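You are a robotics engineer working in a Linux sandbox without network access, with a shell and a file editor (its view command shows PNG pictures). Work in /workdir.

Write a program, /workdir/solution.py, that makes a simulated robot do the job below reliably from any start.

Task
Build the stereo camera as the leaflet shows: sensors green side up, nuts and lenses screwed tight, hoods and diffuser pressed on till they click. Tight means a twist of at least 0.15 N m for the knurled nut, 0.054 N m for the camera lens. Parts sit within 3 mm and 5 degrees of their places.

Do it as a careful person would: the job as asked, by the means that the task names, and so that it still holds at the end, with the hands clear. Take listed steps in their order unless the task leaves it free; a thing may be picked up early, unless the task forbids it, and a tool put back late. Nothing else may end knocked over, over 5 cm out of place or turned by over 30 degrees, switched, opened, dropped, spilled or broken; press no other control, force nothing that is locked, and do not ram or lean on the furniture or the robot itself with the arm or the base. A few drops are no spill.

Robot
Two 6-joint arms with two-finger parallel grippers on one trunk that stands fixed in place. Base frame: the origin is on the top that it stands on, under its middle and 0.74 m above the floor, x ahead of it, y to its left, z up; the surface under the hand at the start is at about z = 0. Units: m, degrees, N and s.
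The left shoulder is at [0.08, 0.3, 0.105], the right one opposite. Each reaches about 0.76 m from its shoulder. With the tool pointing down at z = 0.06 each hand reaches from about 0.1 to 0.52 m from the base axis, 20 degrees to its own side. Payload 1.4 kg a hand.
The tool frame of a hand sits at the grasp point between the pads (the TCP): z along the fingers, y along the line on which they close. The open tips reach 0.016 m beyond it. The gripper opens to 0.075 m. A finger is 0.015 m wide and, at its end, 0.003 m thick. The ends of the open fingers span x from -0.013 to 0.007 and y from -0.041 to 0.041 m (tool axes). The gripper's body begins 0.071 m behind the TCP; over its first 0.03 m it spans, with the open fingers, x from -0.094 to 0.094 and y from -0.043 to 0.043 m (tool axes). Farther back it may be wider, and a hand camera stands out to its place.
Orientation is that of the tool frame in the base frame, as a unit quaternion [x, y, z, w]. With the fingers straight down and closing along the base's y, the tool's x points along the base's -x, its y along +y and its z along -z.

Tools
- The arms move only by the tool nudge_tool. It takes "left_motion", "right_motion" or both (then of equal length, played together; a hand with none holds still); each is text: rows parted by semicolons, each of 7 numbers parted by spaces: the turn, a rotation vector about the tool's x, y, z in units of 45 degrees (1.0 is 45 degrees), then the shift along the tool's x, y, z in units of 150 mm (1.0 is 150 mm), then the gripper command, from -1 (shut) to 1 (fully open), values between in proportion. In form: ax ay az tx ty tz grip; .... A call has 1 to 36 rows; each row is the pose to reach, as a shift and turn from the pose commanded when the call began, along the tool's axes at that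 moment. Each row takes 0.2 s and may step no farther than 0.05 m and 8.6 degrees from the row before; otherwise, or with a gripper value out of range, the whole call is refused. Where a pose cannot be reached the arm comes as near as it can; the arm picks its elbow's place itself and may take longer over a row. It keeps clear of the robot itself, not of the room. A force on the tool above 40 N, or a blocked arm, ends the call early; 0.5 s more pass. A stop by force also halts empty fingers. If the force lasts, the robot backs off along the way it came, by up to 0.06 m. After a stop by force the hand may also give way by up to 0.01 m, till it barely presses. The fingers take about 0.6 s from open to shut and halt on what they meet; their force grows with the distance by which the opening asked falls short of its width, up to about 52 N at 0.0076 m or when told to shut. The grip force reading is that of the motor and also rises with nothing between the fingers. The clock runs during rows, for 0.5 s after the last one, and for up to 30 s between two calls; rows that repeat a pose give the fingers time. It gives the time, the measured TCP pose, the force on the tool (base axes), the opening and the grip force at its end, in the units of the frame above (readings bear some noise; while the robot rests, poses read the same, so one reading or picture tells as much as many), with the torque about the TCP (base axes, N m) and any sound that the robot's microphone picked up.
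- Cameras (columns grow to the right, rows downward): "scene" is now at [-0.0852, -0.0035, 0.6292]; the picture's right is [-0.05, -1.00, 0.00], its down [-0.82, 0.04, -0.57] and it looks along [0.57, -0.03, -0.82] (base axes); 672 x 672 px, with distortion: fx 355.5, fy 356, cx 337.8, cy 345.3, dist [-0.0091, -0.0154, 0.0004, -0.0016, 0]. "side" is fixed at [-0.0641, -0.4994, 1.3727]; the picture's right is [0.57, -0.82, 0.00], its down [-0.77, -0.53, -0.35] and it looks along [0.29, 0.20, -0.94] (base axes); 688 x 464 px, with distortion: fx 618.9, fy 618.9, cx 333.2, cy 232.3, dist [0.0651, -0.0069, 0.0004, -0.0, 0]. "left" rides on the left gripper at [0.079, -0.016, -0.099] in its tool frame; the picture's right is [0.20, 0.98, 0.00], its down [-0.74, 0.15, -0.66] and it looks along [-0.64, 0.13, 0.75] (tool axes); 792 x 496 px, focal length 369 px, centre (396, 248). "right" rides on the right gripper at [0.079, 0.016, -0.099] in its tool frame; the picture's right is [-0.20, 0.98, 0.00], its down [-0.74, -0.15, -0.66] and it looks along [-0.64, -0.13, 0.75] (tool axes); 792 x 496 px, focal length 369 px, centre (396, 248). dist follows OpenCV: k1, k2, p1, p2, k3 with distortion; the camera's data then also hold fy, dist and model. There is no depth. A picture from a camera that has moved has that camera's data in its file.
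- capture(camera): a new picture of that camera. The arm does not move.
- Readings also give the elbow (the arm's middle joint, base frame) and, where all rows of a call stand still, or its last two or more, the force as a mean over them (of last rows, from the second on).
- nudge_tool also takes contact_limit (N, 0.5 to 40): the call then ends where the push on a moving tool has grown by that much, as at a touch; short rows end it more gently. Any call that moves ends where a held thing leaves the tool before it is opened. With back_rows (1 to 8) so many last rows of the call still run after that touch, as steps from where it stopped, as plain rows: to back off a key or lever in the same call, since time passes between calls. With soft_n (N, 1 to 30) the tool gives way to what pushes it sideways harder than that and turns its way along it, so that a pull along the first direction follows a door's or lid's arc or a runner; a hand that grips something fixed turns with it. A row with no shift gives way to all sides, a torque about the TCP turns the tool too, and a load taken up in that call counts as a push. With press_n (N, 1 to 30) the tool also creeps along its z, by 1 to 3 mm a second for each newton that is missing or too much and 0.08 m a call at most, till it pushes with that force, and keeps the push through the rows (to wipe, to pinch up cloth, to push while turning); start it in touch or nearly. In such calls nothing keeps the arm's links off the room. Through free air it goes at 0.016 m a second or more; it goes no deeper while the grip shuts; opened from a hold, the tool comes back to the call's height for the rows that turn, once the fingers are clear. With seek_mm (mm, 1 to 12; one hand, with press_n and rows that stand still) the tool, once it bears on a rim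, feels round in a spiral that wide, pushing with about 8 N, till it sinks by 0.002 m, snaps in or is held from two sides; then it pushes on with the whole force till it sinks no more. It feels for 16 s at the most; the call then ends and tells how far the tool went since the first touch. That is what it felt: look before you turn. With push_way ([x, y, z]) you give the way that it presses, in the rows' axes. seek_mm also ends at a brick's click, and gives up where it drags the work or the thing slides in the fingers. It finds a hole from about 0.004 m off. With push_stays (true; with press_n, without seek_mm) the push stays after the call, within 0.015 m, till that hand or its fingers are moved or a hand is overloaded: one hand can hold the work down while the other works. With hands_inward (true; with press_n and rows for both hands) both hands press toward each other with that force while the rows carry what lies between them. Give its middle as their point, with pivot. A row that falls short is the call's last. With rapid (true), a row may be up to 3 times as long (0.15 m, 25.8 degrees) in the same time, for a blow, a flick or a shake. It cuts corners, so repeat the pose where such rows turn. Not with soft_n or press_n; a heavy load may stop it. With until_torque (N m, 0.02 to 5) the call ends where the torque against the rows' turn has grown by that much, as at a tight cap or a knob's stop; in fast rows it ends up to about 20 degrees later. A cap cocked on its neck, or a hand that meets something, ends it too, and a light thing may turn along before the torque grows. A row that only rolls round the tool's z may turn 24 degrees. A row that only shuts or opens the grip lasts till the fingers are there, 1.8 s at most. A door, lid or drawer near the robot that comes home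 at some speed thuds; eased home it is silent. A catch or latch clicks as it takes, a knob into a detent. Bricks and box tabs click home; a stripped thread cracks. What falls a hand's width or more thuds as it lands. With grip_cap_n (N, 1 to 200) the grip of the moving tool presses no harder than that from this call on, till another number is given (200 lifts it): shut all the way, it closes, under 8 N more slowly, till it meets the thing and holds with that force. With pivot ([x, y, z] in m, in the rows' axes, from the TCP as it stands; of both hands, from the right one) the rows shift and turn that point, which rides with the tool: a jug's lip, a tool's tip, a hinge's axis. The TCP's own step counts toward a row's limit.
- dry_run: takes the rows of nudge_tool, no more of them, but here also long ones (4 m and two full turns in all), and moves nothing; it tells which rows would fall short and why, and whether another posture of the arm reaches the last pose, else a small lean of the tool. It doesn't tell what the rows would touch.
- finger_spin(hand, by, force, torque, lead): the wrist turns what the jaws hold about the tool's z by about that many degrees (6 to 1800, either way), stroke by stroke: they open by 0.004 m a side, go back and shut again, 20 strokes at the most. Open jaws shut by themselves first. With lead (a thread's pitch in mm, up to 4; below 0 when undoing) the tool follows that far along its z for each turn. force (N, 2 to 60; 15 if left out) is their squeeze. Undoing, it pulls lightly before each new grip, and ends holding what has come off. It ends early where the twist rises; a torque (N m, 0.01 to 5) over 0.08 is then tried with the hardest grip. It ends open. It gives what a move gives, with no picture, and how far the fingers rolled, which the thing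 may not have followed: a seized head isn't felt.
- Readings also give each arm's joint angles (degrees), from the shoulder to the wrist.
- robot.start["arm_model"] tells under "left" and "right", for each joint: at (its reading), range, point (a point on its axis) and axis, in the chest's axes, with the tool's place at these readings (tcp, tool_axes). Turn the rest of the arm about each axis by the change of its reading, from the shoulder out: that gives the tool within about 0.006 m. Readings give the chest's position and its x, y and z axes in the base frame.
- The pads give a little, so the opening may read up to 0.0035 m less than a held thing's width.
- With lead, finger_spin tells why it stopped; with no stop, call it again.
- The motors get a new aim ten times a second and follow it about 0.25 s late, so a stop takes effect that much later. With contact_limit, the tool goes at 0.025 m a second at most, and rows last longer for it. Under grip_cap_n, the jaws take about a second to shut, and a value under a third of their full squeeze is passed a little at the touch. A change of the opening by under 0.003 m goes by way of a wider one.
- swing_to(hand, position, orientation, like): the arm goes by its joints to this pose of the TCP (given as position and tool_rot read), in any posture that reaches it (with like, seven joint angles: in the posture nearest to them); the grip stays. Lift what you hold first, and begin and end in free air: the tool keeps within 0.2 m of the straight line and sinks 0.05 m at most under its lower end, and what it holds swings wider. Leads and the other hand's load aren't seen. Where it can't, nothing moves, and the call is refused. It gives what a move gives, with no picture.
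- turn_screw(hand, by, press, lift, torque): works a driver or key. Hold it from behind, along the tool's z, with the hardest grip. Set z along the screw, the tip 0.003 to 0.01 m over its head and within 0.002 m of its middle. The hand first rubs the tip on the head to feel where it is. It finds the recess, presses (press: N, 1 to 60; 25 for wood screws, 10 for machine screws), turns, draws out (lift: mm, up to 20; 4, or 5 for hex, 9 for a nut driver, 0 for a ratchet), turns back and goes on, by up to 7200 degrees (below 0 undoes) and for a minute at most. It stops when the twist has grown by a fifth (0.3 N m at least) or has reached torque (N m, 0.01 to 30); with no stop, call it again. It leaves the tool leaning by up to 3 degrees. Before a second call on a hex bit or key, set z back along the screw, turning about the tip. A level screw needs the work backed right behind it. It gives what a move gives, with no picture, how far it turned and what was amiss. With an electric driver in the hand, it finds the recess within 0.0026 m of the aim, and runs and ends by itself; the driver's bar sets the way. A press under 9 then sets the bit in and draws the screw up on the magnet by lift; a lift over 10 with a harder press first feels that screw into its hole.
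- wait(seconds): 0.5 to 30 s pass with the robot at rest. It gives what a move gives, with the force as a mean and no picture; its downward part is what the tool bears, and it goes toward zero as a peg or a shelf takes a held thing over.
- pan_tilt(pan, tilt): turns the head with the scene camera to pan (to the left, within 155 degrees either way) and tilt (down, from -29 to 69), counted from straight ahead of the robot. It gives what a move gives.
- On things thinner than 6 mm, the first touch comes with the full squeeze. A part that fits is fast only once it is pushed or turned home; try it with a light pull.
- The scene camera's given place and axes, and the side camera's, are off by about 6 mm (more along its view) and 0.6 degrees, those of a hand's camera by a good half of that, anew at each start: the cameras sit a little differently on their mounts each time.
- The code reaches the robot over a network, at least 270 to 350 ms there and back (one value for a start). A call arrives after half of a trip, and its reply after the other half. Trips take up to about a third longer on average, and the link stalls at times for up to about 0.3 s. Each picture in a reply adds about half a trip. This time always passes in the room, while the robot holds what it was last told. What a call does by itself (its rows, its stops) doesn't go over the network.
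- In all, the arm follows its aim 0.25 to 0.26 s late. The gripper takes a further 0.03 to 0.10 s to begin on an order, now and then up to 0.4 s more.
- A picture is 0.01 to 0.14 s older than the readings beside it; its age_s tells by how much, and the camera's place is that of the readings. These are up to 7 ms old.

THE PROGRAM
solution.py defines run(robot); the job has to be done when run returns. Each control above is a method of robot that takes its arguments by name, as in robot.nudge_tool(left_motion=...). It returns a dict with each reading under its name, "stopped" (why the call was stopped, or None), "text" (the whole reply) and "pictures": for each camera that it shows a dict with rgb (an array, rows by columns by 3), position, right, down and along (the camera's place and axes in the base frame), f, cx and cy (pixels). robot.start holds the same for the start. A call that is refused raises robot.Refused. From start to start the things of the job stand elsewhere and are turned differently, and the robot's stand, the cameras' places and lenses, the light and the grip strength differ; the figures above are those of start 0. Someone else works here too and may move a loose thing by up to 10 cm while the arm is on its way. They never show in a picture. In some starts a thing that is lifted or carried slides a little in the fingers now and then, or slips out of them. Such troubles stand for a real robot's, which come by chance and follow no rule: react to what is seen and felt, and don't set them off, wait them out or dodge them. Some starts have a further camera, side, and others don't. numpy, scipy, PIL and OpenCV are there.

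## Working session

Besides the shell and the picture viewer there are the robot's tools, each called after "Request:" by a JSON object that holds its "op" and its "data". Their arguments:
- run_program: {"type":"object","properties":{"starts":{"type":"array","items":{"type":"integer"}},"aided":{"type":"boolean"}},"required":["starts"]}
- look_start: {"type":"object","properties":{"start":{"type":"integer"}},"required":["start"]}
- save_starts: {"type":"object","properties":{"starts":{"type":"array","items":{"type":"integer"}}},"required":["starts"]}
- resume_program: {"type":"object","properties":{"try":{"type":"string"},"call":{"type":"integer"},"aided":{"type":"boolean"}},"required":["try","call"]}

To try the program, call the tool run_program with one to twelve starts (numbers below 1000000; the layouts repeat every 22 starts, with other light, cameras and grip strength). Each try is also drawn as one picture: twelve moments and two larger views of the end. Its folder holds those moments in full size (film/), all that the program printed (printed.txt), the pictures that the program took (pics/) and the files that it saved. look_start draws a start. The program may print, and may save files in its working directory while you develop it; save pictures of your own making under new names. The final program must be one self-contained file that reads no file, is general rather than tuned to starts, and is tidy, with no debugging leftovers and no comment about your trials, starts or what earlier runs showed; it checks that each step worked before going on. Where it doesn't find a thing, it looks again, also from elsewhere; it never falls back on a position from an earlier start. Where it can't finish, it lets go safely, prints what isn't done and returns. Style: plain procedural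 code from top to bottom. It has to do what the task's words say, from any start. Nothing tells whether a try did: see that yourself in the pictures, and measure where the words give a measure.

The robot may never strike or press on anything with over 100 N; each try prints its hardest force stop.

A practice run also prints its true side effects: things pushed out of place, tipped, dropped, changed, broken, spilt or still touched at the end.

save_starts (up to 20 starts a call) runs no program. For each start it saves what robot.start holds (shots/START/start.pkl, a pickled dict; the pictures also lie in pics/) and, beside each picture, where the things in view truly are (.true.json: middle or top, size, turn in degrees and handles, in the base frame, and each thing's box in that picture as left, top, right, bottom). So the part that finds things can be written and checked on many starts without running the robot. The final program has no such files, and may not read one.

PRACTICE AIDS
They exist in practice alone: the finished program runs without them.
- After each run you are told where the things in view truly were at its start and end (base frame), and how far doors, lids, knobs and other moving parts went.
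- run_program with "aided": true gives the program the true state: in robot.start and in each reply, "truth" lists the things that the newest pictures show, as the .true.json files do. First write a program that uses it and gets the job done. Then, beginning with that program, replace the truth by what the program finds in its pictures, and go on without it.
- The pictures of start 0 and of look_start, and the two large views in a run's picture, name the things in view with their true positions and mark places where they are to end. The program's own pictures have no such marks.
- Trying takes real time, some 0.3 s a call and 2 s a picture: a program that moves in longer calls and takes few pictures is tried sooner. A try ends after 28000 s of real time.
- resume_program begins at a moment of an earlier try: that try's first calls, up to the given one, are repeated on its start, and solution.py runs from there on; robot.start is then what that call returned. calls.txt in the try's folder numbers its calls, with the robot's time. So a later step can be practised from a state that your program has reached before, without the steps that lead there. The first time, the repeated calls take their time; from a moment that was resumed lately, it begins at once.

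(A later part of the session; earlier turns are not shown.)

```bash
cd /workdir; cat dev/off.py; cat dev/t_plan.py; cat dev/stub.py; cat dev/stub_drops.py; cat src/b_parts.py
```

```text
"""offline helpers"""
from dv import *
import json,glob
from sheet import sheet
class Fake:
    def __init__(s,start): s.start=start
    def capture(s,camera): return {'pictures':s.start['pictures']}
def start_world(n):
    d=pickle.load(open(f'/workdir/shots/{n}/start.pkl','rb')); w=new_world(Fake(d)); return w
def truths(n):
    out={}
    for f in glob.glob(f'/workdir/shots/{n}/pics/*.true.json'):
        for t in json.load(open(f))['things']: out[(t['name'],tuple(t['centre']))]=t
    return list(out.values())
class FileBot:
    def __init__(s,png): s.png=png
    def capture(s,camera):
        d=json.load(open(s.png[:-4]+'.json')); d['rgb']=cv2.imread(s.png)[:,:,::-1].copy(); return {'pictures':{camera:d}}
def file_view(w,png,opening=None):
    name=png[:-4].split('_')[-1]; w.robot=FileBot(png); o=w.head if name=='scene' else w.arms[name]
    if opening is not None: o.opening=opening
    return look(w,o)
class Ideal(Fake):
    def __init__(s,start):
        s.start=start; s.r={k:v for k,v in start.items() if k!='pictures'}; s.r['stopped']=None; s.rows=0
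    def pan_tilt(s,**k): return s.r
    def nudge_tool(s,**k):
        h='left' if 'left_motion' in k else 'right'; rows=np.array([list(map(float,r.split())) for r in k[h+'_motion'].split(';')]); s.rows+=len(rows)
        T=frame(Rotation.from_quat(s.r[h+'_tool_rot']).as_matrix(),1000*np.array(s.r[h+'_position']))@twist(np.r_[rows[-1,3:6]*150,rows[-1,:3]*45*DEG])
        s.r[h+'_tool_rot']=Rotation.from_matrix(T[:3,:3]).as_quat(); s.r[h+'_position']=T[:3,3]/1000; s.r[h+'_opening']=(rows[-1,6]+1)*.0375; return s.r
def draw_map(w,space=None,extra=()):
    space=space or obstacles(w); im=np.zeros((*w.heights.shape,3),np.uint8); h=w.heights*w.table
    im[w.table>0]=(70,110,140); im[h>0]=(120,120,0); im[h>20]=(170,170,0); im[h>45]=(230,140,0); im[space.tight>0]=(255,255,255); im[space.tight>=60]=(255,120,120); im[space.tight>=130]=(255,0,0)
    P=np.c_[map_points(np.ones_like(w.table),1),np.full(h.size,20),np.ones(h.size)]
    for f in w.solids: m=((P@f.T).max(1)<0).reshape(h.shape); im[m]//=np.uint8([1,3,1]); im[m,2]=200
    for k,T in getattr(w,'true',[]):
        if not any(t.kind.name==k.name and length((t.spot.pose-T)[:2,3])<8 for t in w.things): cv2.circle(im,tuple(to_cells(T[:2,3]).astype(int)),12,(0,255,0),2)
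    im=np.ascontiguousarray(im.transpose(1,0,2)[::-1,::-1]); return im[30:680,130:820]
def surveyed(s):
    d=sorted(glob.glob(f'/workdir/runs/*_start{s}/out.txt')); d=[os.path.dirname(x) for x in d if 'surveyed' in open(x).read()][-1]
    n=min(int(f.split('/w')[-1].split('.')[0]) for f in glob.glob(d+'/w*.gz')); return wrap.restore(f'{d}/w{n}.pkl.gz',None)
import wrap
def run_view(run,n,ckpt=None):
    """the view taken at call n of a run, with the last checkpoint's world"""
    d=f'/workdir/runs/{run}'; cks=sorted(int(f.split('/w')[-1].split('.')[0]) for f in glob.glob(d+'/w*.gz'))
    w=wrap.restore(f'{d}/w{ckpt or max([c for c in cks if c<=n] or cks[:1])}.pkl.gz',None)
    caps=[json.loads(l) for l in open(d+'/caps.txt')]; fs=sorted(glob.glob(d+'/pics/*.png'),key=lambda f:int(os.path.basename(f).split('_')[0]))[-len(caps):]
    i=max(j for j,c in enumerate(caps) if c[0]<=n); c=caps[i]; assert c[1] in fs[i],(c,fs[i])
    return w,file_view(w,fs[i],None if c[1]=='scene' else 1000*(c[2 if c[1]=='left' else 3] or .036))
import os
def fits_of(run):
    out=[]; f=open(f'/workdir/runs/{run}/fits.pkl','rb')
    while True:
        try: out.append(pickle.load(f))
        except Exception: return out
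def pic_file(run,n,cache={}):
    if run not in cache:
        d=f'/workdir/runs/{run}'; caps=[json.loads(l) for l in open(d+'/caps.txt')]
        fs=sorted(glob.glob(d+'/pics/*.png'),key=lambda f:int(os.path.basename(f).split('_')[0]))[-len(caps):]
        cache[run]={c[0]:f for c,f in zip(caps,fs)}
    return cache[run][n]
def fit_view(run,f):
    png=pic_file(run,f['n']); d=json.load(open(png[:-4]+'.json')); rgb=cv2.imread(png)[:,:,::-1].copy()
    v=Record(rgb=rgb,f=d['f'],centre=np.array([d['cx'],d['cy']])-.5,smooth=cv2.GaussianBlur(np.sqrt(rgb.astype(np.float32)+8)*16,(0,0),.7),tool=f['tool'],opening=f['opening'])
    place_camera(v,f['pose']); v.covered=gripper_mask(v,v.tool,v.opening); return v
from off import *
import os,traceback
Ideal.swing_to=lambda s,**k: s.r
Ideal.dry_run=lambda s,**k: {'text':''}
def world_of(n):
    w=surveyed(n); r={}
    for h,a in w.arms.items():
        r[h+'_tool_rot']=Rotation.from_matrix(a.reading[:3,:3]).as_quat(); r[h+'_position']=a.reading[:3,3]/1000; r[h+'_opening']=.075; r[h+'_joint angles']=[0]; r[h+'_ft_force']=r[h+'_wrist_torque']=[0,0,0]
    w.robot=Ideal(r); note(w,w.robot.r); return w
for n in map(int,sys.argv[1:]) if __name__=='__main__' else []:
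    w=world_of(n); t=time.time(); o=f'{n}: '; low=[]
    while w.to_do:
        step,place=w.to_do[0]; o+=step.kind.name.split()[-1][:4]+' '
        for attempt in range(4):
          try:
            w.aim=None
            for i in range(3):
                if not known(w,step.kind): raise Setback('unknown')
                p=plan_pick(w,step,place); a=p.arm
                o+=f'{a.hand[0]}{wrap.pitch_of(p.poses[0]):.0f}'
                down=go_over(w,a,p.poses,p.load.width+ROOM,-p.poses[0][:3,2]); follow(w,a,down+p.poses[::-1],opening=p.load.width); a.load=p.load; forget(w,[p.thing])
                np.minimum(w.heights,step.kind.rest,out=w.heights,where=widened(heights_of([(step.kind.shape,p.thing.spot.pose)]),6)>0)
                follow(w,a,[raised(p.poses[0],10)]); rise(w,obstacles(w),a,UP if p.poses[0][2,2]<-.9 else -p.poses[0][:3,2])
                sp=obstacles(w)
                if p.direct:
                    c,tu=best_seat(w,sp,a,step,place,a.load); seat=seat_of(w,step,place)@tu; first=tool_over(a,seat,step.lift+9)
                    follow(w,a,go_over(w,a,[tool_over(a,seat,0),first])+[tool_over(a,seat,0)]); let_go(w,a); break
                g=plan_drop(w,sp,a,a.load,pose())
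                if g is None: raise Setback('no room')
                follow(w,a,go_over(w,a,[g[0],raised(g[0],10)])+[g[0]]); T=tool_pose(a)@a.load.pose; w.things.append(Record(kind=step.kind,spot=Record(pose=pose(*T[:2,3],0,yaw_of(T))),trust=2,shot=None)); let_go(w,a,-g[0][:3,2]); o+='>'
            if step.fix=='screw': s=plan_strokes(w,obstacles(w,idle=True),step,place); o+=f'[{s.arm.hand[0]}{wrap.pitch_of(inverse(s.load.pose)):.0f}/{s.span/DEG:.0f}]'
            break
          except Setback as e:
            o+=f'!!{e}@{traceback.extract_tb(e.__traceback__)[:2][-1].name} '.upper()
            if w.aim: w.failed.append(w.aim)
            if not isinstance(e,NoWay) or any(a.load for a in w.arms.values()):
                for a in w.arms.values(): a.load=None
                break
        o+=' '; mark_built(w,step,place)
    print(o,f'{time.time()-t:.0f}s rows {w.robot.rows}',flush=True)
import sys
sys.path.insert(0,'/workdir/dev')
import wrap
def run(robot):
    wrap.main(robot)
import sys,os,random
sys.path.insert(0,'/workdir/dev')
import wrap
def run(robot):
    r=random.Random(int(os.getcwd().split('start')[-1]))
    parts=r.sample([0,1,2,3,6,9,16],2)+r.sample([4,5,7,8,10,11,12,13,14,15],4)
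    wrap.main(robot,drops={k:(r.choice([0,0,0,1,1,2]),r.random()) for k in parts})


# ---------------------------------------------------------------- the parts

# Colours, as ranges of brightness, redness and greenness (logarithms, against the table's).
ANY = None
COLOURS = {
    "table": [(-0.6, 0.35, -0.06, 0.07, -0.03, 0.03)],
    "steel": [(-0.9, 1.3, 0.17, 0.42, -0.1, 0.0)],
    "mirror": [(-0.9, -0.25, -0.05, 0.3, -0.07, 0.02)],
    "dark": [(-3, -0.8, -0.2, 0.35, -0.14, 0.05), (-0.8, -0.4, 0.12, 0.3, -0.1, 0.0)],
    "hole": [(-3, 0.1, -0.2, 0.6, -0.2, 0.1)],
    "white": [(0.25, 1.3, 0.25, 0.5, -0.07, 0.01)],
    "pale": [(-0.3, 1.3, 0.25, 0.5, -0.07, 0.01)],
    "shade": [(-0.5, 0.7, 0.15, 0.5, -0.07, 0.01)],
    "paper": [(0.1, 0.9, 0.28, 0.45, -0.07, 0.0)],
    "green": [(-1.1, 0.3, -0.25, 0.5, 0.1, 0.7)],
    "teal": [(-1.0, 0.3, -0.85, -0.1, 0.15, 0.55), (0.5, 1.0, 0.0, 0.4, -0.07, 0.2)],
    "blue": [(-1.3, 0.1, -0.8, -0.25, -0.11, 0.02)],
    "glass": [(-1.4, -0.3, -0.6, -0.12, -0.2, -0.07)],
    "brass": [(-1.3, 0.8, 0.45, 1.9, 0.08, 0.45)],
    "gleam": [(-1.3, 0.8, 0.45, 1.9, 0.08, 0.45), (0.3, 1.3, 0.2, 0.9, -0.07, 0.2)],
    "orange": [(-1.0, 0.3, 1.35, 2.4, 0.0, 0.35)],
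    "wood": [(-1.2, 0.4, 0.5, 1.3, -0.05, 0.1)],
    "wall": [(-1.1, -0.65, 0.36, 0.52, -0.07, -0.01)],
}


def box(x, y, z0, z1, half_x, half_y, top, side=None):
    return Record(kind="box", x=x, y=y, z0=z0, z1=z1, a=half_x, b=half_y, top=top, side=side or top)


def rod(x, y, z0, z1, radius, top, side=None):
    return Record(kind="rod", x=x, y=y, z0=z0, z1=z1, a=radius, b=radius, top=top, side=side or top)


def disc(x, z, radius, colour):
    return rod(x, 0, z, z, radius, colour)


def square(z, half, colour):
    return box(0, 0, z, z, half, half, colour)


def kind_of(name, colour, shape, rest=0.0, period=None):
    """rest is the height at which such a part lies ready, period the turn that maps it onto itself."""
    return Record(name=name, colour=colour, shape=shape, rest=rest, period=period,
                  height=max(e.z1 for e in shape), width=2 * max(e.b for e in shape),
                  radius=max(np.hypot(e.a, e.b) if e.kind == "box" else e.a for e in shape))


KINDS = {k.name: k for k in [
    kind_of("back plate", "steel",
            [box(0, 0, 1, 7.4, 125.3, 27.1, "steel"), square(10.2, 17.4, "steel"), square(12.8, 19, "steel"),
             *[rod(x, 0, 8, 28, 1.4, "steel") for x in (-75, -45, 45, 75)],
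             *[rod(x, 0, 8, 54, 2.4, "steel") for x in (-108, 108)]], period=np.pi),
    kind_of("sensor board", "green",
            [box(0, 0, 0.4, 7.6, 19.9, 17.9, "green", ANY), box(0, 0, 8, 8, 5.5, 4.5, ANY),
             disc(-15, 7.7, 1.9, ANY), disc(15, 7.7, 1.9, ANY)], period=np.pi),
    kind_of("light filter", "pale",
            [box(0, 0, 0.3, 3.6, 20, 12, "pale", ANY), disc(0, 4, 7.9, "teal"),
             disc(-15, 3.8, 1.9, ANY), disc(15, 3.8, 1.9, ANY)], rest=14, period=np.pi),
    kind_of("lens holder", "dark",
            [box(0, 0, 0.3, 3.6, 19.9, 6.9, "dark"), disc(-15, 3.7, 2, "dark"), disc(15, 3.7, 2, "dark"),
             rod(0, 0, 0, 23.9, 10.45, "dark"), disc(0, 24, 6.2, "dark")], period=np.pi),
    kind_of("projector", "blue",
            [box(0, 0, 0.7, 25.9, 17, 17, "blue"), rod(0, 0, 25.9, 44.9, 8.9, ANY),
             disc(0, 46, 7.95, ANY), disc(0, 46, 5, ANY)], period=np.pi / 2),
    kind_of("spacer", "brass", [rod(0, 0, 0, 29, 7.9, "gleam", "brass"), disc(0, 29, 2.8, ANY)]),
    kind_of("front plate", "orange",
            [box(0, 0, 0.1, 4.9, 125.8, 27.8, "orange"), disc(0, 5, 9.9, ANY),
             *[e for s in (-1, 1) for e in (disc(108 * s, 5, 3, ANY), rod(60 * s, 0, 5, 9, 17.95, "orange"),
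                                            disc(60 * s, 9.1, 15.3, ANY))]], rest=14, period=np.pi),
    kind_of("nut", "steel", [rod(0, 0, 5.1, 15, 12, "steel", "mirror"), disc(0, 15, 2.65, "hole")]),
    kind_of("lens", "dark", [rod(0, 0, 13.8, 32.7, 13.5, "dark"), rod(0, 0, 10.3, 13.8, 13.7, ANY),
                             rod(0, 0, 6, 10.3, 13.4, "dark"), rod(0, 0, 0, 6, 5.8, ANY), disc(0, 33, 10.1, "glass")]),
    kind_of("hood", "dark", [rod(0, 0, 0.2, 36, 21.45, "dark"), disc(0, 36, 18, ANY)]),
    kind_of("diffuser", "pale", [rod(0, 0, 0, 12.2, 12.1, "white", "shade")]),
]}


def step_of(name, places, home, entry, tip, holds, fix=None, stop=0.0, fit=None, tight=None, squeeze=None, leeway=3.0):
    """A step of the leaflet.

    places: along the back plate; home, entry: the height of the part's underside when it is home and when
    it first meets the work; tip: the fingertips' height on the part; holds: (yaw, width); stop: how far above
    home it stops by itself; fit: how far above home it meets a close rim, if not at the entry; tight: N m as
    read at the wrist; squeeze: N while it is turned; leeway: how far off its middle it may be held.
    """
    return Record(kind=KINDS[name], places=places, home=home, lift=entry - home, rim=fit or entry - home, tip=tip,
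                  holds=holds, fix=fix, stop=stop, tight=tight, squeeze=squeeze, leeway=leeway)


STEPS = [
    step_of("sensor board", (-60, 60), 8, 28, 1.5, [(0, 36), (90, 40)], leeway=9),
    step_of("light filter", (-60, 60), 16, 28, 0.8, [(0, 24), (90, 40)], leeway=7),
    step_of("lens holder", (-60, 60), 20, 28, 10, [(0, 21), (45, 21), (90, 21), (135, 21)]),
    step_of("projector", (0,), 8, 12, 12, [(0, 34)], leeway=8),
    step_of("spacer", (-108, 108), 8, 54, 12, [(0, 16)]),
    step_of("front plate", (0,), 37, 54, -3, [(0, 55.6)], leeway=12),
    step_of("nut", (-108, 108), 42, 54, 6, [(0, 24)], "screw", stop=5.6, tight=0.26, squeeze=40),
    step_of("lens", (-60, 60), 37.7, 44, 17, [(0, 28)], "screw", stop=3.2, tight=0.15, squeeze=25),
    step_of("hood", (-60, 60), 42, 71, 14, [(0, 42.8)], "click", stop=2, fit=4),
    step_of("diffuser", (0,), 46, 54, 3, [(0, 24.2)], "click", stop=2),
]
ARM_FEET = [box(60, y, 0, 8, 37, 101, ANY) for y in (-300, 300)]


def shifted(shape, x, z):
    return [Record(**{**vars(e), "x": e.x + x, "z0": e.z0 + z, "z1": e.z1 + z}) for e in shape]
```

```bash
cd /workdir; cat src/hb_stray.py; ls dev; cat dev/W.py 2>/dev/null | head -120
```

```text
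# ---------------------------------------------------------------- parts that have fallen or are missing

def part_sigma(kind, place, angle):
    return place, place, place, angle, angle, 2 * angle if kind.period else 1e-3


def the_work(world):
    """The work's shape and pose, as a list of what may hide a part."""
    return [(work.kind.shape, work.spot.pose) for work in known(world, world.work_kind)[:1]]


def resting_on(view, kind, T, height):
    """T moved along the line of sight, till the part's lowest point is at a height."""
    sight = apply(T, (0, 0, kind.height / 2)) - view.pose[:3, 3]
    return pose(*sight * (height - heights_spanned(kind, T)[0]) / min(sight[2], -0.4 * length(sight))) @ T


def levelled(kind, T):
    """T, made upright if it nearly is; a round part that is tilted is turned about itself till its y axis is level."""
    if T[2, 2] > np.cos(5 * DEG):
        return pose(*T[:3, 3], yaw_of(T))
    return T if kind.period else T @ pose(yaw=np.arctan2(T[2, 1], T[2, 0]))


def refit(world, view, thing, search):
    """A known thing's pose as a view shows it, and the share of its edges that was found."""
    kind, T = thing.kind, thing.spot.pose
    if astray(thing):
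        fits = [fit_shape(view, kind.shape, T, part_sigma(kind, 3, 6 * DEG), the_work(world), search=search)]
    else:
        fits = [fit_shape(view, kind.shape, resting_on(view, kind, T, rest), table_sigma(kind, 5, 1), search=search)
                for rest in sorted({kind.rest, 0}, reverse=True)]
    T, support, _ = fits[-1] if fits[-1][1] > fits[0][1] + 0.1 else fits[0]
    return levelled(kind, T), support


def attitudes(kind):
    """Ways in which a fallen part may lie, as turns about its middle."""
    tilts = (0, 15) if kind.radius > 50 else (0, 20, 40) if kind.height < 10 else (0, 25, 50, 72, 90, 110, 140, 180)
    yaws = np.arange(0, kind.period or 0.01, 4 * DEG if kind.radius > 50 else (15 if kind.height < 10 else 30) * DEG)
    return [pose(yaw=bearing) @ twist((0, 0, 0, 0, tilt * DEG, 0)) @ pose(0, 0, -kind.shape[0].z1 / 2, yaw - bearing)
            for tilt in tilts for yaw in yaws
            for bearing in np.linspace(0, 2 * np.pi, max(1, round(18 * np.sin(tilt * DEG))), endpoint=False)]


def edges_shown(view, kind, T, others):
    """The share of a part's outline that a view shows. Edges count once where they crowd, and little may be hidden."""
    _, pixels, normals = visible_edges(view, kind.shape, T, others)
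    whole = len(np.unique(visible_edges(view, kind.shape, T)[1] // 5, axis=0))
    distinct = np.unique(pixels // 5, axis=0, return_index=True)[1]
    if len(distinct) < 15:
        return 0.0
    offsets, clear = nearest_edges(view, pixels[distinct], normals[distinct], 2)
    return np.sum((np.abs(offsets) < 1.1) & (clear > 0.25)) / max(len(distinct), 0.85 * whole)


def holds_up(world, view, thing):
    """Whether a view shows a thing about where it is known to be; if not, it is given up."""
    T = refit(world, view, thing, 14)[0]
    if edges_shown(view, thing.kind, T, the_work(world)) > 0.55:
        thing.spot, thing.shot = Record(pose=T), view.shot
    else:
        give_up(world, thing)
    return thing.shot is view.shot


def without_known(world, view, kind):
    """A copy of a view in which the known things are covered; of a plate, only what has the kind's colour."""
    view = cover(world, Record(**vars(view)))
    mask = np.uint8(view.covered)
    for thing in world.things:
        if project(view, thing.spot.pose[:3, 3])[1] > 50:
            T, support = refit(world, view, thing, 8)
            for e in thing.kind.shape if support > 0.6 or thing.trust > 0.7 else []:
                if thing.kind.radius < 50 or kind.colour in (e.top, e.side):
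                    fill_solid(view, mask, apply(T if support > 0.6 else thing.spot.pose, corners_of(e, 1)))
    view.covered = mask > 0
    return view


def likelihood(view, masked, kind, T, others):
    """How well a part at T fits a view's edges and a masked view's colours; upright is likelier."""
    colours = match_colours(masked, kind, [T], 1, clutter=0.9)[0][0]
    return np.sqrt(colours) * edges_shown(view, kind, T, others) + 0.05 * (T[2, 2] > 0.99)


def fit_stray(world, view, masked, kind, seed):
    """How well a part explains a blob, and in which pose, on the table or on another thing, it does so best."""
    under = heights_of([(thing.kind.shape, thing.spot.pose) for thing in world.things if thing.trust > 0.5])
    under = widened(np.maximum(under, 16 * (from_above(view, likeness(view.tones, "wood")) > 0.5)), 20)
    pixel = project(view, np.r_[seed, kind.rest + 0.7 * kind.shape[0].z1])[0]
    middles = {z: on_level(view, pixel, z + min(kind.width, kind.height) / 2) for z in (0, 8, 16, 28, 42, 56)}
    levels = [z for z, middle in middles.items() if map_at(under, middle) >= z - 4]
    middle = middles[levels[(len(levels) - 1) // 2]]
    matches = match_colours(masked, kind, [pose(*middle) @ turned for turned in attitudes(kind)],
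                            8 + 0.3 * kind.radius, clutter=0.9)
    best = 0.0, None
    for (colours, guess), z in itertools.product(matches[:12], levels):
        if colours > 0.35:
            T = fit_shape(view, kind.shape, resting_on(view, kind, guess, z), part_sigma(kind, 2, 10 * DEG),
                          the_work(world), reaches=(6, 4, 3, 2, 1.5))[0]
            T = resting_on(view, kind, T, np.clip(heights_spanned(kind, T)[0], -5, 5)) if z == 0 else T
            score = likelihood(view, masked, kind, T, the_work(world)) + 0.03 * (z == 0)
            best = (score, levelled(kind, T)) if score > best[0] else best
    return best


def fit_seated(world, view, step, place):
    """How well, and in which pose, a view shows a part that has fallen onto its seat."""
    best, kind = (0.0, None), step.kind
    for work in known(world, world.work_kind)[:1]:
        T, support = refit(world, view, work, 12) if project(view, work.spot.pose[:3, 3])[1] > 50 else (None, 0)
        if support > 0.5:
            seat, others = T @ pose(place, 0, step.home), [(work.kind.shape, T)]
            tilts = [pose(0, 0, step.lift, yaw) @ twist((0, 0, 0, 0, 20 * DEG, 0)) @ pose(yaw=-yaw)
                     for yaw in np.arange(0, 360, 45) * DEG]
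            for guess in [pose(z=z) for z in np.linspace(step.stop, step.lift, 3)] + tilts:
                T = fit_shape(view, kind.shape, seat @ guess, part_sigma(kind, 1.5, 5 * DEG), others,
                              reaches=(6, 4, 3, 2, 1.5))[0]
                score = likelihood(view, view, kind, T, others) + 0.05
                best = (score, levelled(kind, T)) if score > best[0] else best
    return best


def find_stray(world, view, kind, place):
    """Looks in a view for an unknown part of a kind that lies in any way, first round a place; returns it or None."""
    masked = without_known(world, view, kind)
    seeds = [seed for seed in seeds_of(masked, kind) if length(np.r_[seed, 0] - view.pose[:3, 3]) < 450]
    seeds.sort(key=lambda seed: length(seed - place[:2]))
    fits = [fit_stray(world, view, masked, kind, seed) for seed in seeds[:5]]
    fits += [fit_seated(world, view, step, seat) for step, seat in world.to_do[:1] if step.kind is kind]
    score, T = max(fits, key=lambda fit: fit[0], default=(0, None))
    if score < 0.55:
        return None
    forget(world, [other for other in world.things if other.trust < 0.7 and other.kind.radius < 50
                   and length((other.spot.pose - T)[:2, 3]) < kind.height + 10])
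    world.things.append(Record(kind=kind, spot=Record(pose=T), trust=min(score, 1.0), shot=view.shot))
    return world.things[-1]


def look_at(world, arm, place, taken):
    """Takes a hand to where its camera sees a place from close by, from another side than those taken."""
    space, hull, choices = obstacles(world), hull_of(arm, 75), []
    for yaw, pitch, distance in itertools.product(np.arange(0, 360, 20) * DEG, (-15, 0, 20), (190, 240, 300)):
        T = tool_down(0, 0, 0, yaw, pitch * DEG)
        T = pose(*place - apply(T @ arm.mount, (0, -0.25 * distance, distance))) @ T
        if slack(joints_for(arm.hand, T)) > 6 * DEG:
            novelty = min([2] + [abs(wrap(yaw - other)) for other in taken])
            choices.append((distance / 100 + abs(pitch) / 50 + apart(tool_pose(arm), T)[1] / 4 - novelty, yaw, T))
    for _, yaw, T in sorted(choices, key=lambda choice: choice[0]):
        q = joints_at(arm, T)
        if slack(q) > 0 and intrusion(space, arm, q, hull) <= 0:
            taken.append(yaw)
            travel(world, space, arm, q, 75)
            return look(world, arm)
    raise NoWay("there is no place to look from")


def make_way(world, arm):
    """Parks the other arm."""
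    for other in world.arms.values():
        if other is not arm:
            park(world, other)


def look_near(world, gone):
    """Looks from several sides round the place where a part was last; True once two views show it."""
    gone.to_check, place, taken, found = False, np.r_[gone.place[:2], 15], [], None
    near, far = sorted(world.arms.values(), key=lambda arm: length(arm.reading[:3, 3] - place))
    for arm in [near] * 4 + [far] * 3:
        with suppress(NoWay):
            make_way(world, arm)
            view = look_at(world, arm, found.spot.pose[:3, 3] if found else place, taken)
            if found and holds_up(world, view, found):
                break
            found = find_stray(world, view, gone.kind, place)
            observe(world, view, around=(place, 0))
    return found is not None


def look_for(world, kind):
    """Looks for a kind of thing till one is known: where it was, with the head, then with the hands all over."""
    places = [gone for gone in world.missed[::-1] if gone.kind is kind]
    if kind.name != world.work_kind.name and any(look_near(world, gone) for gone in places if gone.to_check):
        return
    for arm in world.arms.values():
        park(world, arm)
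    look_round(world, (0, 50, 100, -50, -100))
    if not known(world, kind):
        look_behind_arms(world)
    unsure = map_points(without_slivers(obstacles(world).unknown, 10), 5)
    targets = np.vstack([np.c_[unsure, np.full(len(unsure), 10)], *[thing.spot.pose[:3, 3] for thing in world.things]])
    for arm in list(world.arms.values()) * 2:
        taken = []
        for _ in range(4):
            if known(world, kind):
                return
            with suppress(NoWay):
                targets = targets[~look_from_aside(world, arm, targets, taken)]
                view = look(world, arm)
                if kind.name != world.work_kind.name:
                    find_stray(world, view, kind, places[0].place if places else view.pose[:3, 3])
                observe(world, view)
        park(world, arm)
    if not known(world, kind):
        raise Setback(f"no {kind.name} was found")
__pycache__
ba0.pkl
ba0.py
ba1.pkl
body.npy
build.py
core.py
drops.py
dv.py
e1.pkl
e1.py
e2.py
e3.py
e4.py
e5.py
ed.py
fit0.py
gm.py
ims.pkl
kin.py
lg.sh
lib0.py
lint.py
mat.pkl
mat.py
montage.py
off.py
sh.py
sheet.py
sm.sh
stub.py
stub_drops.py
sv.py
t_a.py
t_all.py
t_body.py
t_body2.py
t_body3.py
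t_body4.py
t_body5.py
t_body6.py
t_det.py
t_f.py
t_fp.py
t_hard.py
t_hood.py
t_leaf.py
t_lens.py
t_m.py
t_map.py
t_p.py
t_pin.py
t_pl.py
t_plan.py
t_prof.py
t_q.py
t_q2.py
t_r.py
t_ref.py
t_s.py
t_s2.py
t_s3.py
t_seat.py
t_seat2.py
t_stat.py
t_tail.py
t_tail2.py
t_tail3.py
t_tail4.py
t_tone.py
t_v.py
t_wall.py
t_wrapcheck.py
t_z.py
tm.py
truth.py
wrap.py
x1.py
x10.py
x11.py
x12.py
x13.py
x2.py
x3.py
x4.py
x5.py
x6.py
x7.py
x8.py
x9.py
```

```bash
cd /workdir; cat dev/wrap.py | head -150; grep -n "def heights_spanned" -A8 src/*.py; cat dev/dv.py; cat dev/drops.py
```

```text
"""logging wrapper round core (development only)"""
import os
os.environ['OMP_NUM_THREADS']=os.environ['OPENBLAS_NUM_THREADS']='1'
from dv import *
import re,resource,core,gzip,traceback,glob,json
cv2.setNumThreads(1)
G=Record(setbacks=0,most=8,R=None,w=None,depth=0,stop=None)
def P(*a): print(f'[{G.R.n} {G.R.t:.0f}s]'+' '*G.depth,*a)
def f1(x): return '('+' '.join(f'{v:.1f}' for v in np.ravel(x))+')'
def hook(name,before=None,after=None):
    f=getattr(core,name)
    def g(*a,**k):
        if before: before(*a,**k)
        r=f(*a,**k)
        if after: after(r,*a,**k)
        return r
    setattr(core,name,g)
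def ck(w,tag):
    r=w.robot; w.robot=None
    with gzip.open(f'w{G.R.n}.pkl.gz','wb',1) as f: pickle.dump(w,f)
    w.robot=r
def restore(path,robot):
    w=pickle.load(gzip.open(path,'rb')); w.robot=robot; by={s.kind.name:s for s in core.STEPS}; w.to_do=[(by[s.kind.name],p) for s,p in w.to_do]
    vars(w).setdefault("missed",[]); vars(w).setdefault("clicked",False)
    for a in w.arms.values(): vars(a).setdefault('aim_is_exact',False)
    for a in [w.head,*w.arms.values()]: vars(a).setdefault('tone',None)
    for a in w.arms.values():
        if a.load: vars(a.load).setdefault('upside_down',False)
    for t in w.things:
        if t.kind.name!='back plate': t.kind=core.KINDS[t.kind.name]
    return w
def things(w):
    out=[]
    for t in w.things:
        d=[(length((T-t.spot.pose)[:2,3]),k.name) for k,T in G.true]; e,nm=min(d) if d else (0,'')
        out.append(f"{t.kind.name.split()[-1][:4]}{t.trust*100:.0f}"+(f':{e:.0f}' if nm==t.kind.name and e<40 else f'@{t.spot.pose[0,3]:.0f},{t.spot.pose[1,3]:.0f}'))
    return ' '.join(out)
def tr(w,name):
    if not G.R.truth: return ''
    return ' '.join(f"T{f1(np.array(t['centre'])*1000)}y{t['yaw']:.0f}t{t['tilt']}" for t in tlist(G.R.truth) if NAMES.get(t['name'])==name)
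def install():
    def b_build(w,step,place):
        G.w=w; G.collect=False; w.true=G.true
        if G.flip and step.kind.name=='hood':
            G.flip=False; t=core.known(w,step.kind)[0]; t.spot=Record(pose=t.spot.pose@twist((0,0,36,np.pi,0,0))); P('FLIP')
        ck(w,'')
        if G.stop and G.stop(w): raise SystemExit
        P('=====',step.kind.name,place,f'cpu{time.process_time():.0f}',time.strftime('%H:%M'))
    hook('build_in',b_build)
    hook('look_round',None,lambda r,w,*a: P('round',things(w)))
    hook('survey',None,lambda r,w: P('surveyed',len(w.things),'of',len(G.true),things(w)))
    hook('map_room',None,lambda r,w,v: P('room wall',f'{np.arctan2(-w.solids[1][0,1],-w.solids[1][0,0])/DEG:.0f} {w.solids[1][0,3]:.0f}','leaflet',f1(w.leaflet[:2,3]),f'{yaw_of(w.leaflet)/DEG:.0f}'))
    hook('calibrate_arm',None,lambda r,w,a: P('calibrated',a.hand,f1(a.error[:10]/DEG),f1(a.error[10:13]),'mount',f1((a.mount-a.given_mount)[:3,3]),'misfit',f1(np.percentile(core.calibrate(w),[50,90,100]))))
    hook('observe',None,lambda r,w,v,**k: v.shot.owner.hand and P(' observe',v.shot.owner.hand,r,sum(t.shot is v.shot for t in w.things),'of',len(w.things)))
    hook('plan_pick',None,lambda p,w,s,pl: P(' plan',p.arm.hand,f'pitch {pitch_of(p.poses[0]):.0f} q6 {core.joints_at(p.arm,p.poses[0])[5]/DEG:.0f} w{p.load.width} cost {p.cost:.1f}',p.direct,f1(p.poses[0][:3,3]),f'trust {p.thing.trust:.2f}'))
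    hook('take_up',None,lambda r,w,a,l,*p: P(' picked',f'open {a.opening:.1f} su {a.load.support:.2f}',f1(v6(inverse(l.pose)@a.load.pose))))
    def b_load(a,v): G.lp=a.load.pose
    def a_load(r,a,v):
        d=v6(inverse(G.lp)@a.load.pose)
        if abs(d).max()>.9 or G.fit[1]<.7: P('  load',f1(d),f'su {G.fit[1]:.2f}')
    hook('find_load',b_load,a_load)
    def a_fit(r,v,shape,T,sigma,others=(),**k):
        G.fit=r; G.sus=G.sus+[r[1]]; caller=sys._getframe(2).f_code.co_name
        if v.shot.owner.hand and r[1]>.4:
            pickle.dump(dict(n=G.lastcap,caller=caller,shape=shape,T0=T,T=r[0],su=r[1],others=list(others),pose=v.pose,tool=v.tool,opening=v.opening,built=17-len(G.w.to_do) if G.w else 0),G.fits); G.fits.flush()
    hook('fit_shape',None,a_fit); G.sus=[]
    def b_work(w,v,o=()): G.sus=[]; k=core.known(w,w.work_kind); G.g=k[0].spot.pose if k else None
    def a_work(r,w,v,o=()):
        G.work=r; G.view=v
        if not G.quiet or max(G.sus)<.65: P('  work',f1(v6(inverse(G.g)@r)),f'su {max(G.sus):.2f}')
        G.sus=[]
    hook('find_work',b_work,a_work)
    G.quiet=False
    def state(a,seat): return f1(v6(inverse(seat)@core.tool_pose(a)@a.load.pose))+' F'+f1(G.R.last.get(a.hand+'_ft_force',[0]))
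    def a_line(r,w,a,s,p): G.seat=r[0]; G.lift=s.rim; P('  lined',state(a,r[0]),f'sag {r[1]:.1f}')
    hook('line_up',None,a_line)
    hook('lower',None,lambda r,w,a,seat,h,st: h<G.lift and P(f'  lower {h:.1f}',state(a,G.seat),'aim',f1((inverse(G.seat)@seat)[:2,3])))
    hook('set_down',lambda *a: P(' set down'))
    hook('look_for',lambda w,k: P(' search',k.name))
    def b_seen(*a): G.quiet=True
    def a_seen(r,w,a,s,p,h): G.quiet=False; P(f'  seen z {r[1]:.2f} su {max(G.sus):.2f}')
    hook('seen_in_seat',b_seen,a_seen)
    hook('plan_strokes',lambda w,*a: ck(w,''),lambda p,*a: P(' strokes',p.arm.hand,f'pitch {pitch_of(inverse(p.load.pose)):.0f} span {p.span/DEG:.0f}'))
    hook('stroke',None,lambda r,w,a,*x: P('   stroke',f'{r[0]/DEG:.0f}',r[1],'M',a.torque,f'open {a.opening:.1f}'))
    def b_held(*a): G.quiet=True
    def a_held(r,w,v,s,p,T):
        G.quiet=False; off=(inverse(G.work@pose(p,0,s.home+s.stop))@T)[:3,3]; ray=G.work[:3,:3].T@(T-G.view.pose)[:3,3]; ray/=length(ray)
        P('  held',r,f1(off),f'along {off@ray:.1f} across {length(np.cross(off,ray)):.1f}')
    hook('in_seat',b_held,a_held)
    hook('take_aim',None,lambda r,w,a,T: sys._getframe(2).f_code.co_name=='slide_home' and P('  felt',state(a,G.seat)))
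    def show(T): return f1(T[:3,3])+f' tilt {np.arccos(np.clip(T[2,2],-1,1))/DEG:.0f}'
    hook('find_stray',None,lambda r,w,v,k,p: P('  stray',k.name,r and show(r.spot.pose)+f' {r.trust:.2f}',tr(w,k.name)))
    def a_shown(r,*a): G.shown=r
    hook('edges_shown',None,a_shown)
    hook('holds_up',None,lambda r,w,v,t: P('  holds',r,f'{G.shown:.2f}',show(t.spot.pose)))
    hook('give_up',lambda w,t: t.trust>.6 and P('  gone',t.kind.name,show(t.spot.pose),f'{t.trust:.2f}'))
    def b_mark(w,*a): G.setbacks=0
    hook('mark_built',b_mark)
    if G.drops is not None:
        screw=core.screw_in
        core.screw_in=lambda w,s,p: s.kind.name=='nut' or screw(w,s,p)
    hook('recover',lambda w,n: ck(w,''))
    init=core.Setback.__init__
    def new(s,*a):
        G.setbacks+=.25 if isinstance(s,core.NoWay) else 1
        if G.setbacks>G.most: P('too many setbacks'); raise SystemExit
        init(s,*a); G.quiet=False; P('SETBACK',*a,[f.name for f in traceback.extract_stack()[:-1] if f.name!='g'][-5:])
    core.Setback.__init__=new
def pitch_of(T): return np.arccos(min(1,-T[2,2]))/DEG*(1 if T[2,0]<=1e-6 else -1)
def moved(r):
    if G.w is None or not G.w.to_do: return
    for t in tlist(r['truth']):
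        c=np.array(t['centre'])*1000; seen=G.places.setdefault(t['name'],[]); d=[length(c-p) for p in seen]
        if d and min(d)<5: continue
        if NAMES.get(t['name'])==G.w.to_do[0][0].kind.name and min(length(c-a.reading[:3,3]) for a in G.w.arms.values())<45: continue
        if len(seen)>=(1 if t['name'] not in NAMES else sum(len(s.places) for s in STEPS if s.kind.name==NAMES[t['name']]) or 1): P('  MOVED',t['name'],f1(c),'tilt',t.get('tilt'),'from',f1(seen[int(np.argmin(d))]))
        seen.append(c)
def force_drop(kw):
    w=G.w
    if not G.drops or w is None or not any(a.load for a in w.arms.values()) or 17-len(w.to_do) not in G.drops: return False
    a=[a for a in w.arms.values() if a.load][0]; key=a.hand+'_motion'; stack=[f.name for f in traceback.extract_stack()]; mode,u=G.drops[17-len(w.to_do)]
    if key not in kw or 'line_up' not in stack and 'find_way_in' not in stack: return False
    rows=kw[key].split(';')
    if mode<2 and ('travel' not in stack or 'rise' in stack or 'park' in stack or len(rows)<3): return False
    if mode==2 and 'find_way_in' not in stack: return False
    if mode==0: rows=rows[:max(3,int(len(rows)*(.3+.7*u)))]
    grip=(a.load.width+5)/37.5-1; rows=rows+[rows[-1]]*(mode>0); rows[-1]=' '.join(rows[-1].split()[:6]+[f'{grip:.3f}'])
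    if mode==0: rows[-2]=' '.join(rows[-2].split()[:6]+[f'{grip:.3f}'])
    kw[key]=';'.join(rows[-36:]); a.grip=grip; del G.drops[17-len(w.to_do)]; P('DROP mode',mode); return True
class Log(Rec):
    def __getattr__(s,k):
        f=getattr(s.r,k)
        def g(**kw):
            dropped=k=='nudge_tool' and force_drop(kw)
            r=f(**kw); s.n+=1; s.last=r
            if dropped: r=dict(r,stopped='(test) the held thing left the tool')
            if k=='dry_run':
                if 'fall short' in r['text']: P('   dry',re.sub(r'(, \d+)+','..',r['text'])[:150])
                return r
            s.t=r.get('time',s.t)
            if r.get('truth'):
                s.truth=r['truth']; moved(r)
                if G.collect:
                    for t in tlist(s.truth):
                        if t['name'] in NAMES and not any(length((tpose(t)[1]-T)[:2,3])<5 for k_,T in G.true): G.true.append(tpose(t))
            extra={a:b for a,b in r.items() if a not in s.start and a not in('taken','stops so far') and 'allow a turn' not in a and a not in('truth','pictures') and 'mean force' not in a and not a.startswith('stop')}
            if (r.get('stopped') or extra) and 'seek_mm' not in kw or 'gave up' in str(r.get('stopped')): P('   !!',k,str(r.get('stopped'))[:110],str(extra)[:200])
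            if k=='nudge_tool' and 'until_torque' not in kw and kw.get('left_motion',kw.get('right_motion')).count(';')==2 and sys._getframe(3).f_code.co_name in('stroke',):
                h='left' if 'left_motion' in kw else 'right'; P('   twist',r[h+'_wrist_torque'],r[h+'_opening'])
            if 'left_opening' in r: G.op=[r['left_opening'],r['right_opening']]
src/f_detect.py:71:def heights_spanned(kind, T):
src/f_detect.py-72-    """The lowest and the highest point of a part at T."""
src/f_detect.py-73-    heights = apply(T, np.vstack([corners_of(e) for e in kind.shape] + [(0, 0, 0)]))[:, 2]
src/f_detect.py-74-    return heights.min(), heights.max()
src/f_detect.py-75-
src/f_detect.py-76-
src/f_detect.py-77-def painted(view, shape, T, size):
src/f_detect.py-78-    """The shape's silhouette in a square view, and the part of it that has each colour."""
src/f_detect.py-79-    names = [ANY, *COLOURS]
"""development helpers"""
import sys,pickle,copy,time,numpy as np,cv2
import core
from core import *
np.set_printoptions(precision=2,suppress=True,linewidth=190)
NAMES={'camera back plate':'back plate','sensor board':'sensor board','light filter':'light filter','lens holder':'lens holder','brass spacer':'spacer','blue projector':'projector','orange front plate':'front plate','knurled nut':'nut','camera lens':'lens','lens hood':'hood','white diffuser':'diffuser'}
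class Rec:
    def __init__(s,robot): s.r=robot; s.start=robot.start; s.Refused=robot.Refused; s.last=robot.start; s.truth=robot.start.get('truth'); s.n=0; s.log=[]; s.t=robot.start.get('time',0)
    def __getattr__(s,k):
        f=getattr(s.r,k)
        def g(**kw):
            r=f(**kw); s.n+=1; s.last=r; s.t=r.get('time',s.t)
            if r.get('truth'): s.truth=r['truth']
            s.log.append((k,kw,dict(r)))
            extra={a:b for a,b in r.items() if a not in s.start and a not in('taken','stops so far') and 'allow a turn' not in a and a not in('truth','pictures') and 'mean force' not in a}
            if r.get('stopped') or extra: print('   !!',s.n,k,r.get('stopped'),{a:b for a,b in extra.items() if not a.startswith('stop')})
            return r
        return g
def tofile(): sys.stdout=open('out.txt','w',buffering=1)
def tlist(t): return t['things'] if isinstance(t,dict) else t
def tpose(t):
    k=KINDS[NAMES[t['name']]]; return k,pose(t['centre'][0]*1000,t['centre'][1]*1000,k.rest,t['yaw']*DEG)
def merge_truth(w,tr):
    for t in tlist(tr):
        if t['name'] not in NAMES: continue
        k,T=tpose(t)
        if not any(h.kind.name==k.name and length((h.spot.pose-T)[:2,3])<20 for h in w.things): w.things.append(Record(kind=k,spot=Record(pose=T),true=T))
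def v6(T): v=untwist(T); return np.r_[v[:3],v[3:]/DEG]
def overlay(view,items,name,z=2,crop=None):
    im=cv2.resize(view.rgb,None,fx=z,fy=z,interpolation=cv2.INTER_CUBIC)
    for i,(shape,T) in enumerate(items):
        for x,y in visible_edges(view,shape,T,items[:i]+items[i+1:])[1]: cv2.circle(im,(int((x+.5)*z),int((y+.5)*z)),1,[(255,0,255),(0,255,0),(255,255,0)][i%3],-1)
    if crop: im=im[crop[1]*z:crop[3]*z,crop[0]*z:crop[2]*z]
    cv2.imwrite(name+'.png',im[:,:,::-1])
def save(w,name):
    r=w.robot; w.robot=None; pickle.dump(w,open(name,'wb')); w.robot=r
def load(name,robot):
    w=pickle.load(open(name,'rb')); w.robot=robot; return w
def goj(w,a,T,**kw):
    q=joints_for(a.hand,reading_for(a,T)); assert slack(q)>0,(q/DEG)
    return play(w,a,by_joints(a.hand,joints_for(a.hand,a.command),q),**kw)
def refit(w,v,search=12):
    out=[]
    for h in sorted(w.things,key=lambda h:'plate' not in h.kind.name):
        if h.spot is None: continue
        px,d=project(v,h.spot.pose[None,:3,3]); big='plate' in h.kind.name
        if not big and (not in_picture(v,px)[0] or d[0]>450): continue
        if len(visible_edges(v,h.kind.shape,h.spot.pose)[0])<(100 if big else 15): continue
        sig=(10,10,5,2*DEG,2*DEG,4*DEG) if big else (10,10,1,.5*DEG,.5*DEG,4*DEG if h.kind.period else 1e-3)
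        T,su,_=fit_shape(v,h.kind.shape,h.spot.pose,sig,search=search*(2 if big else 1),reaches=(8,6,4,3,2,2,1.5) if big else (4,3,2,1.5))
        out.append(f'{h.kind.name[:6]} {su:.2f}')
        if su>0.5:
            add_sighting(w,v,h,T)
            if big: calibrate(w); refresh(v)
    if w.sightings: m=calibrate(w); refresh(v); print('  refit',out,'misfit',np.percentile(m,[50,90,100]))
import re,glob,sys
for d in sorted(glob.glob(f'/workdir/runs/{sys.argv[1]}_*')):
    L=open(d+'/out.txt').read().split('\n'); part=None; idx=[]
    for i,l in enumerate(L):
        m=re.search(r'===== (.*?) (-?\d+) cpu',l)
        if m and (m[1],m[2])!=part: part=(m[1],m[2]); idx.append((i,part))
    for (i,p),(j,_) in zip(idx,idx[1:]+[(len(L),0)]):
        seg=L[i:j]; lost=[k for k,l in enumerate(seg) if 'left the fingers' in l and 'SETBACK' in l]; sb=[l for l in seg if 'SETBACK' in l]
        if not sb: continue
        call=lambda l:int(l[1:].split()[0])
        land=''
        if lost:
            t=[l for l in seg[lost[0]:] if 'stray' in l]
            land=re.sub(r'y-?\d+','',t[0][t[0].find('T('):]) if t and 'T(' in t[0] else ''
        mode=[l[-1] for l in seg if 'DROP' in l]
        ok=j<len(L) or 'is built' in '\n'.join(L[-4:])
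        print(d[-3:],p[0].split()[-1],call(seg[0]),'+',call([l for l in seg if l.startswith('[')][-1])-call(seg[0]),'mode',*mode,'lost',len(lost),'sb',len(sb),'OK' if ok else 'FAIL',land)
```

```bash
cd /workdir; cat runs/042_start308/pics/811_right.json; cat src/e_views.py | sed -n 1,136p
```

```text
{"position": [0.4085, -0.0989, 0.0733], "right": [0.0088, 0.998, 0.0639], "down": [0.391, -0.0622, 0.9183], "along": [0.9203, 0.0168, -0.3908], "f": 369.3, "cx": 396.0, "cy": 248.0, "age_s": 0.121}

# ---------------------------------------------------------------- pictures and calibration

def given_pose(picture):
    axes = np.c_[picture["right"], picture["down"], picture["along"]]
    return frame(Rotation.from_matrix(axes).as_matrix(), 1000 * np.array(picture["position"]))


def camera_motion(shot):
    """Where a shot's camera stood, and how that moves with each of its errors (shift, turn)."""
    owner = shot.owner
    if owner.hand is None:
        T = shot.given @ twist(owner.error)
        axes, centre = T[:3, :3].T, T[:3, 3]
        return T, np.block([[axes, 0 * axes], [np.cross(centre, axes), axes]])
    tool, points, axes = true_chain(owner, shot.q, shot.load)
    joints, unit = np.c_[np.cross(points, axes), axes], np.eye(3)
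    return tool @ owner.mount, np.block([[joints], [joints[1:5] * shot.load[:, None]], [unit, 0 * unit],
                                         [np.cross(arm_base(owner.hand), unit), unit]])


def refresh(view):
    """Brings a view up to date with the calibration."""
    place_camera(view, camera_motion(view.shot)[0])
    view.covered = np.zeros(view.rgb.shape[:2], bool)
    if view.shot.owner.hand:
        view.tool = view.pose @ inverse(view.shot.owner.mount)
        view.covered = gripper_mask(view, view.tool, view.opening)
    return view


def develop(photo):
    """The view for a photo: its camera's pose, and the images by which colours and edges are found."""
    smooth = cv2.GaussianBlur(np.sqrt(photo.rgb.astype(np.float32) + 8) * 16, (0, 0), 0.7)
    tones = tones_of(photo.rgb)
    return refresh(Record(**vars(photo), photo=photo, f=photo.shot.f, centre=photo.shot.centre,
                          tones=tones - table_tone(tones, photo.shot.owner.tone), smooth=smooth))


def look(world, owner):
    """Takes a picture with an arm's camera or with the head's."""
    name = owner.hand or "scene"
    picture = world.robot.capture(camera=name)["pictures"][name]
    rgb, f, centre = picture["rgb"], picture["f"], np.array([picture["cx"], picture["cy"]]) - 0.5
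    if "dist" in picture:
        lens = [np.array([[f, 0, centre[0]], [0, fy, centre[1]], [0, 0, 1]]) for fy in (picture["fy"], f)]
        rgb = cv2.undistort(rgb, lens[0], np.array(picture["dist"]), None, lens[1])
    shot = Record(owner=owner, given=given_pose(picture), f=f, centre=centre)
    photo = Record(shot=shot, rgb=rgb, joints={hand: joints_for(hand, arm.reading) for hand, arm in world.arms.items()})
    if owner.hand:
        shot.q = joints_for(owner.hand, shot.given @ inverse(owner.given_mount))
        shot.load = gravity_load(owner.hand, shot.q)
        photo.opening = owner.opening
    return develop(photo)


def add_sighting(world, view, thing, T):
    """Records that a thing on the table shows as if it stood at T."""
    points = np.array([[0, 0, 0.7 * thing.kind.height]])
    if "plate" in thing.kind.name:
        points = visible_edges(view, thing.kind.shape, T)[0]
        points = points[np.argsort(points[:, 0])[np.linspace(0, len(points) - 1, 6).astype(int)]]
    for point, pixel in zip(points, project(view, apply(T, points))[0]):
        world.sightings.append(Record(shot=view.shot, spot=thing.spot, point=point, pixel=pixel))


def calibrate(world, rounds=3):
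    """Finds the errors of arms and head, and the things' places, that best explain all sightings."""
    seen = world.sightings
    owners = [*world.arms.values(), world.head]
    spots = list({id(s.spot): s.spot for s in seen}.values())
    shots = {id(s.shot): s.shot for s in seen}
    sizes = [len(o.error) for o in owners] + [3] * len(spots)
    columns = {id(item): np.arange(end - size, end)
               for item, size, end in zip(owners + spots, sizes, np.cumsum(sizes))}
    prior = np.concatenate([o.sigma for o in owners] + [(200, 200, 0.5)] * len(spots)) ** -2.0
    f = np.array([s.shot.f for s in seen])
    measured = np.array([s.pixel - s.shot.centre for s in seen]) / f[:, None]
    for number in range(rounds):
        cameras = {key: camera_motion(shot) for key, shot in shots.items()}
        C = np.array([cameras[id(s.shot)][0] for s in seen])
        X = np.array([apply(s.spot.pose, s.point) for s in seen])
        moves = np.zeros((len(seen), 3, len(prior)))
        for s, x, move in zip(seen, X, moves):
            slopes, lever = cameras[id(s.shot)][1], x - s.spot.pose[:3, 3]
            skew = np.array([[0, -x[2], x[1]], [x[2], 0, -x[0]], [-x[1], x[0], 0]])
            move[:, columns[id(s.shot.owner)]] = skew @ slopes[:, 3:].T - slopes[:, :3].T
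            move[:2, columns[id(s.spot)]] = (1, 0, -lever[1]), (0, 1, lever[0])
        local = np.einsum("nji,nj->ni", C[:, :3, :3], X - C[:, :3, 3])
        moves = np.einsum("nji,njk->nik", C[:, :3, :3], moves)
        expected = local[:, :2] / local[:, 2:]
        noise = np.hypot(0.0025, 0.4 / local[:, 2:])
        misfit = (measured - expected) / noise
        J = (moves[:, :2] - expected[:, :, None] * moves[:, 2:]) / (local[:, 2:] * noise)[:, :, None]
        weights = np.repeat(1 / (1 + (length(misfit) / (2 * 2 ** (rounds - 1 - number))) ** 2), 2)
        J, errors = J.reshape(-1, len(prior)), np.concatenate([o.error for o in owners] + [np.zeros(3 * len(spots))])
        step = np.linalg.solve(J.T @ (J * weights[:, None]) + np.diag(prior),
                               J.T @ (weights * misfit.ravel()) - prior * errors)
        for owner in owners:
            owner.error = owner.error + step[columns[id(owner)]]
        for spot in spots:
            dx, dy, dyaw = step[columns[id(spot)]]
            spot.pose = pose(dx, dy) @ spot.pose @ pose(yaw=dyaw)
    return length(misfit)


def calibrate_mount(arm, view):
    """Finds the camera's place on the hand from the fingers' outline; False if that is not clear."""
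    sigma = (3, 3, 3, 0.3 * DEG, 0.3 * DEG, 0.3 * DEG)
    fits = [fit_edges(view, lambda T: finger_edges(view, view.opening, T),
                      twist([*depth * view.pose[:3, 2], 0, 0, 0]) @ view.tool, sigma, search=25)
            for depth in (-6, 0, 6)]
    tool, support, _ = max(fits, key=lambda fit: fit[1])
    if support > 0.7:
        arm.mount = inverse(tool) @ view.pose
    return support > 0.7


def new_world(robot):
    """All that is known of the robot, the table and the job, as it is before the first look."""
    start = robot.start
    world = Record(robot=robot, arms={}, things=[], sightings=[], surveyed=False,
                   head=Record(hand=None, error=np.zeros(6), sigma=np.r_[5, 5, 8, np.full(3, 0.6 * DEG)]),
                   leaflet=None, heights=new_map(TALL), work_kind=KINDS["back plate"], work_yaw=0.0,
                   to_do=[(step, place) for step in STEPS for place in step.places],
                   placed=False, lost=None, missed=[], clicked=False, aim=None, failed=[], seater=None)
    for hand in SIDE:
        world.arms[hand] = Record(hand=hand, error=np.zeros(16), sigma=ARM_ERROR, grip=1.0, load=None)
    note(world, start)
    for hand, arm in world.arms.items():
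        arm.command, arm.aim_is_exact = arm.reading, False
        arm.mount = arm.given_mount = inverse(arm.reading) @ given_pose(start["pictures"][hand])
    for owner in (world.head, *world.arms.values()):
        owner.tone = table_tone(tones_of(start["pictures"][owner.hand or "scene"]["rgb"]))
    return world
```

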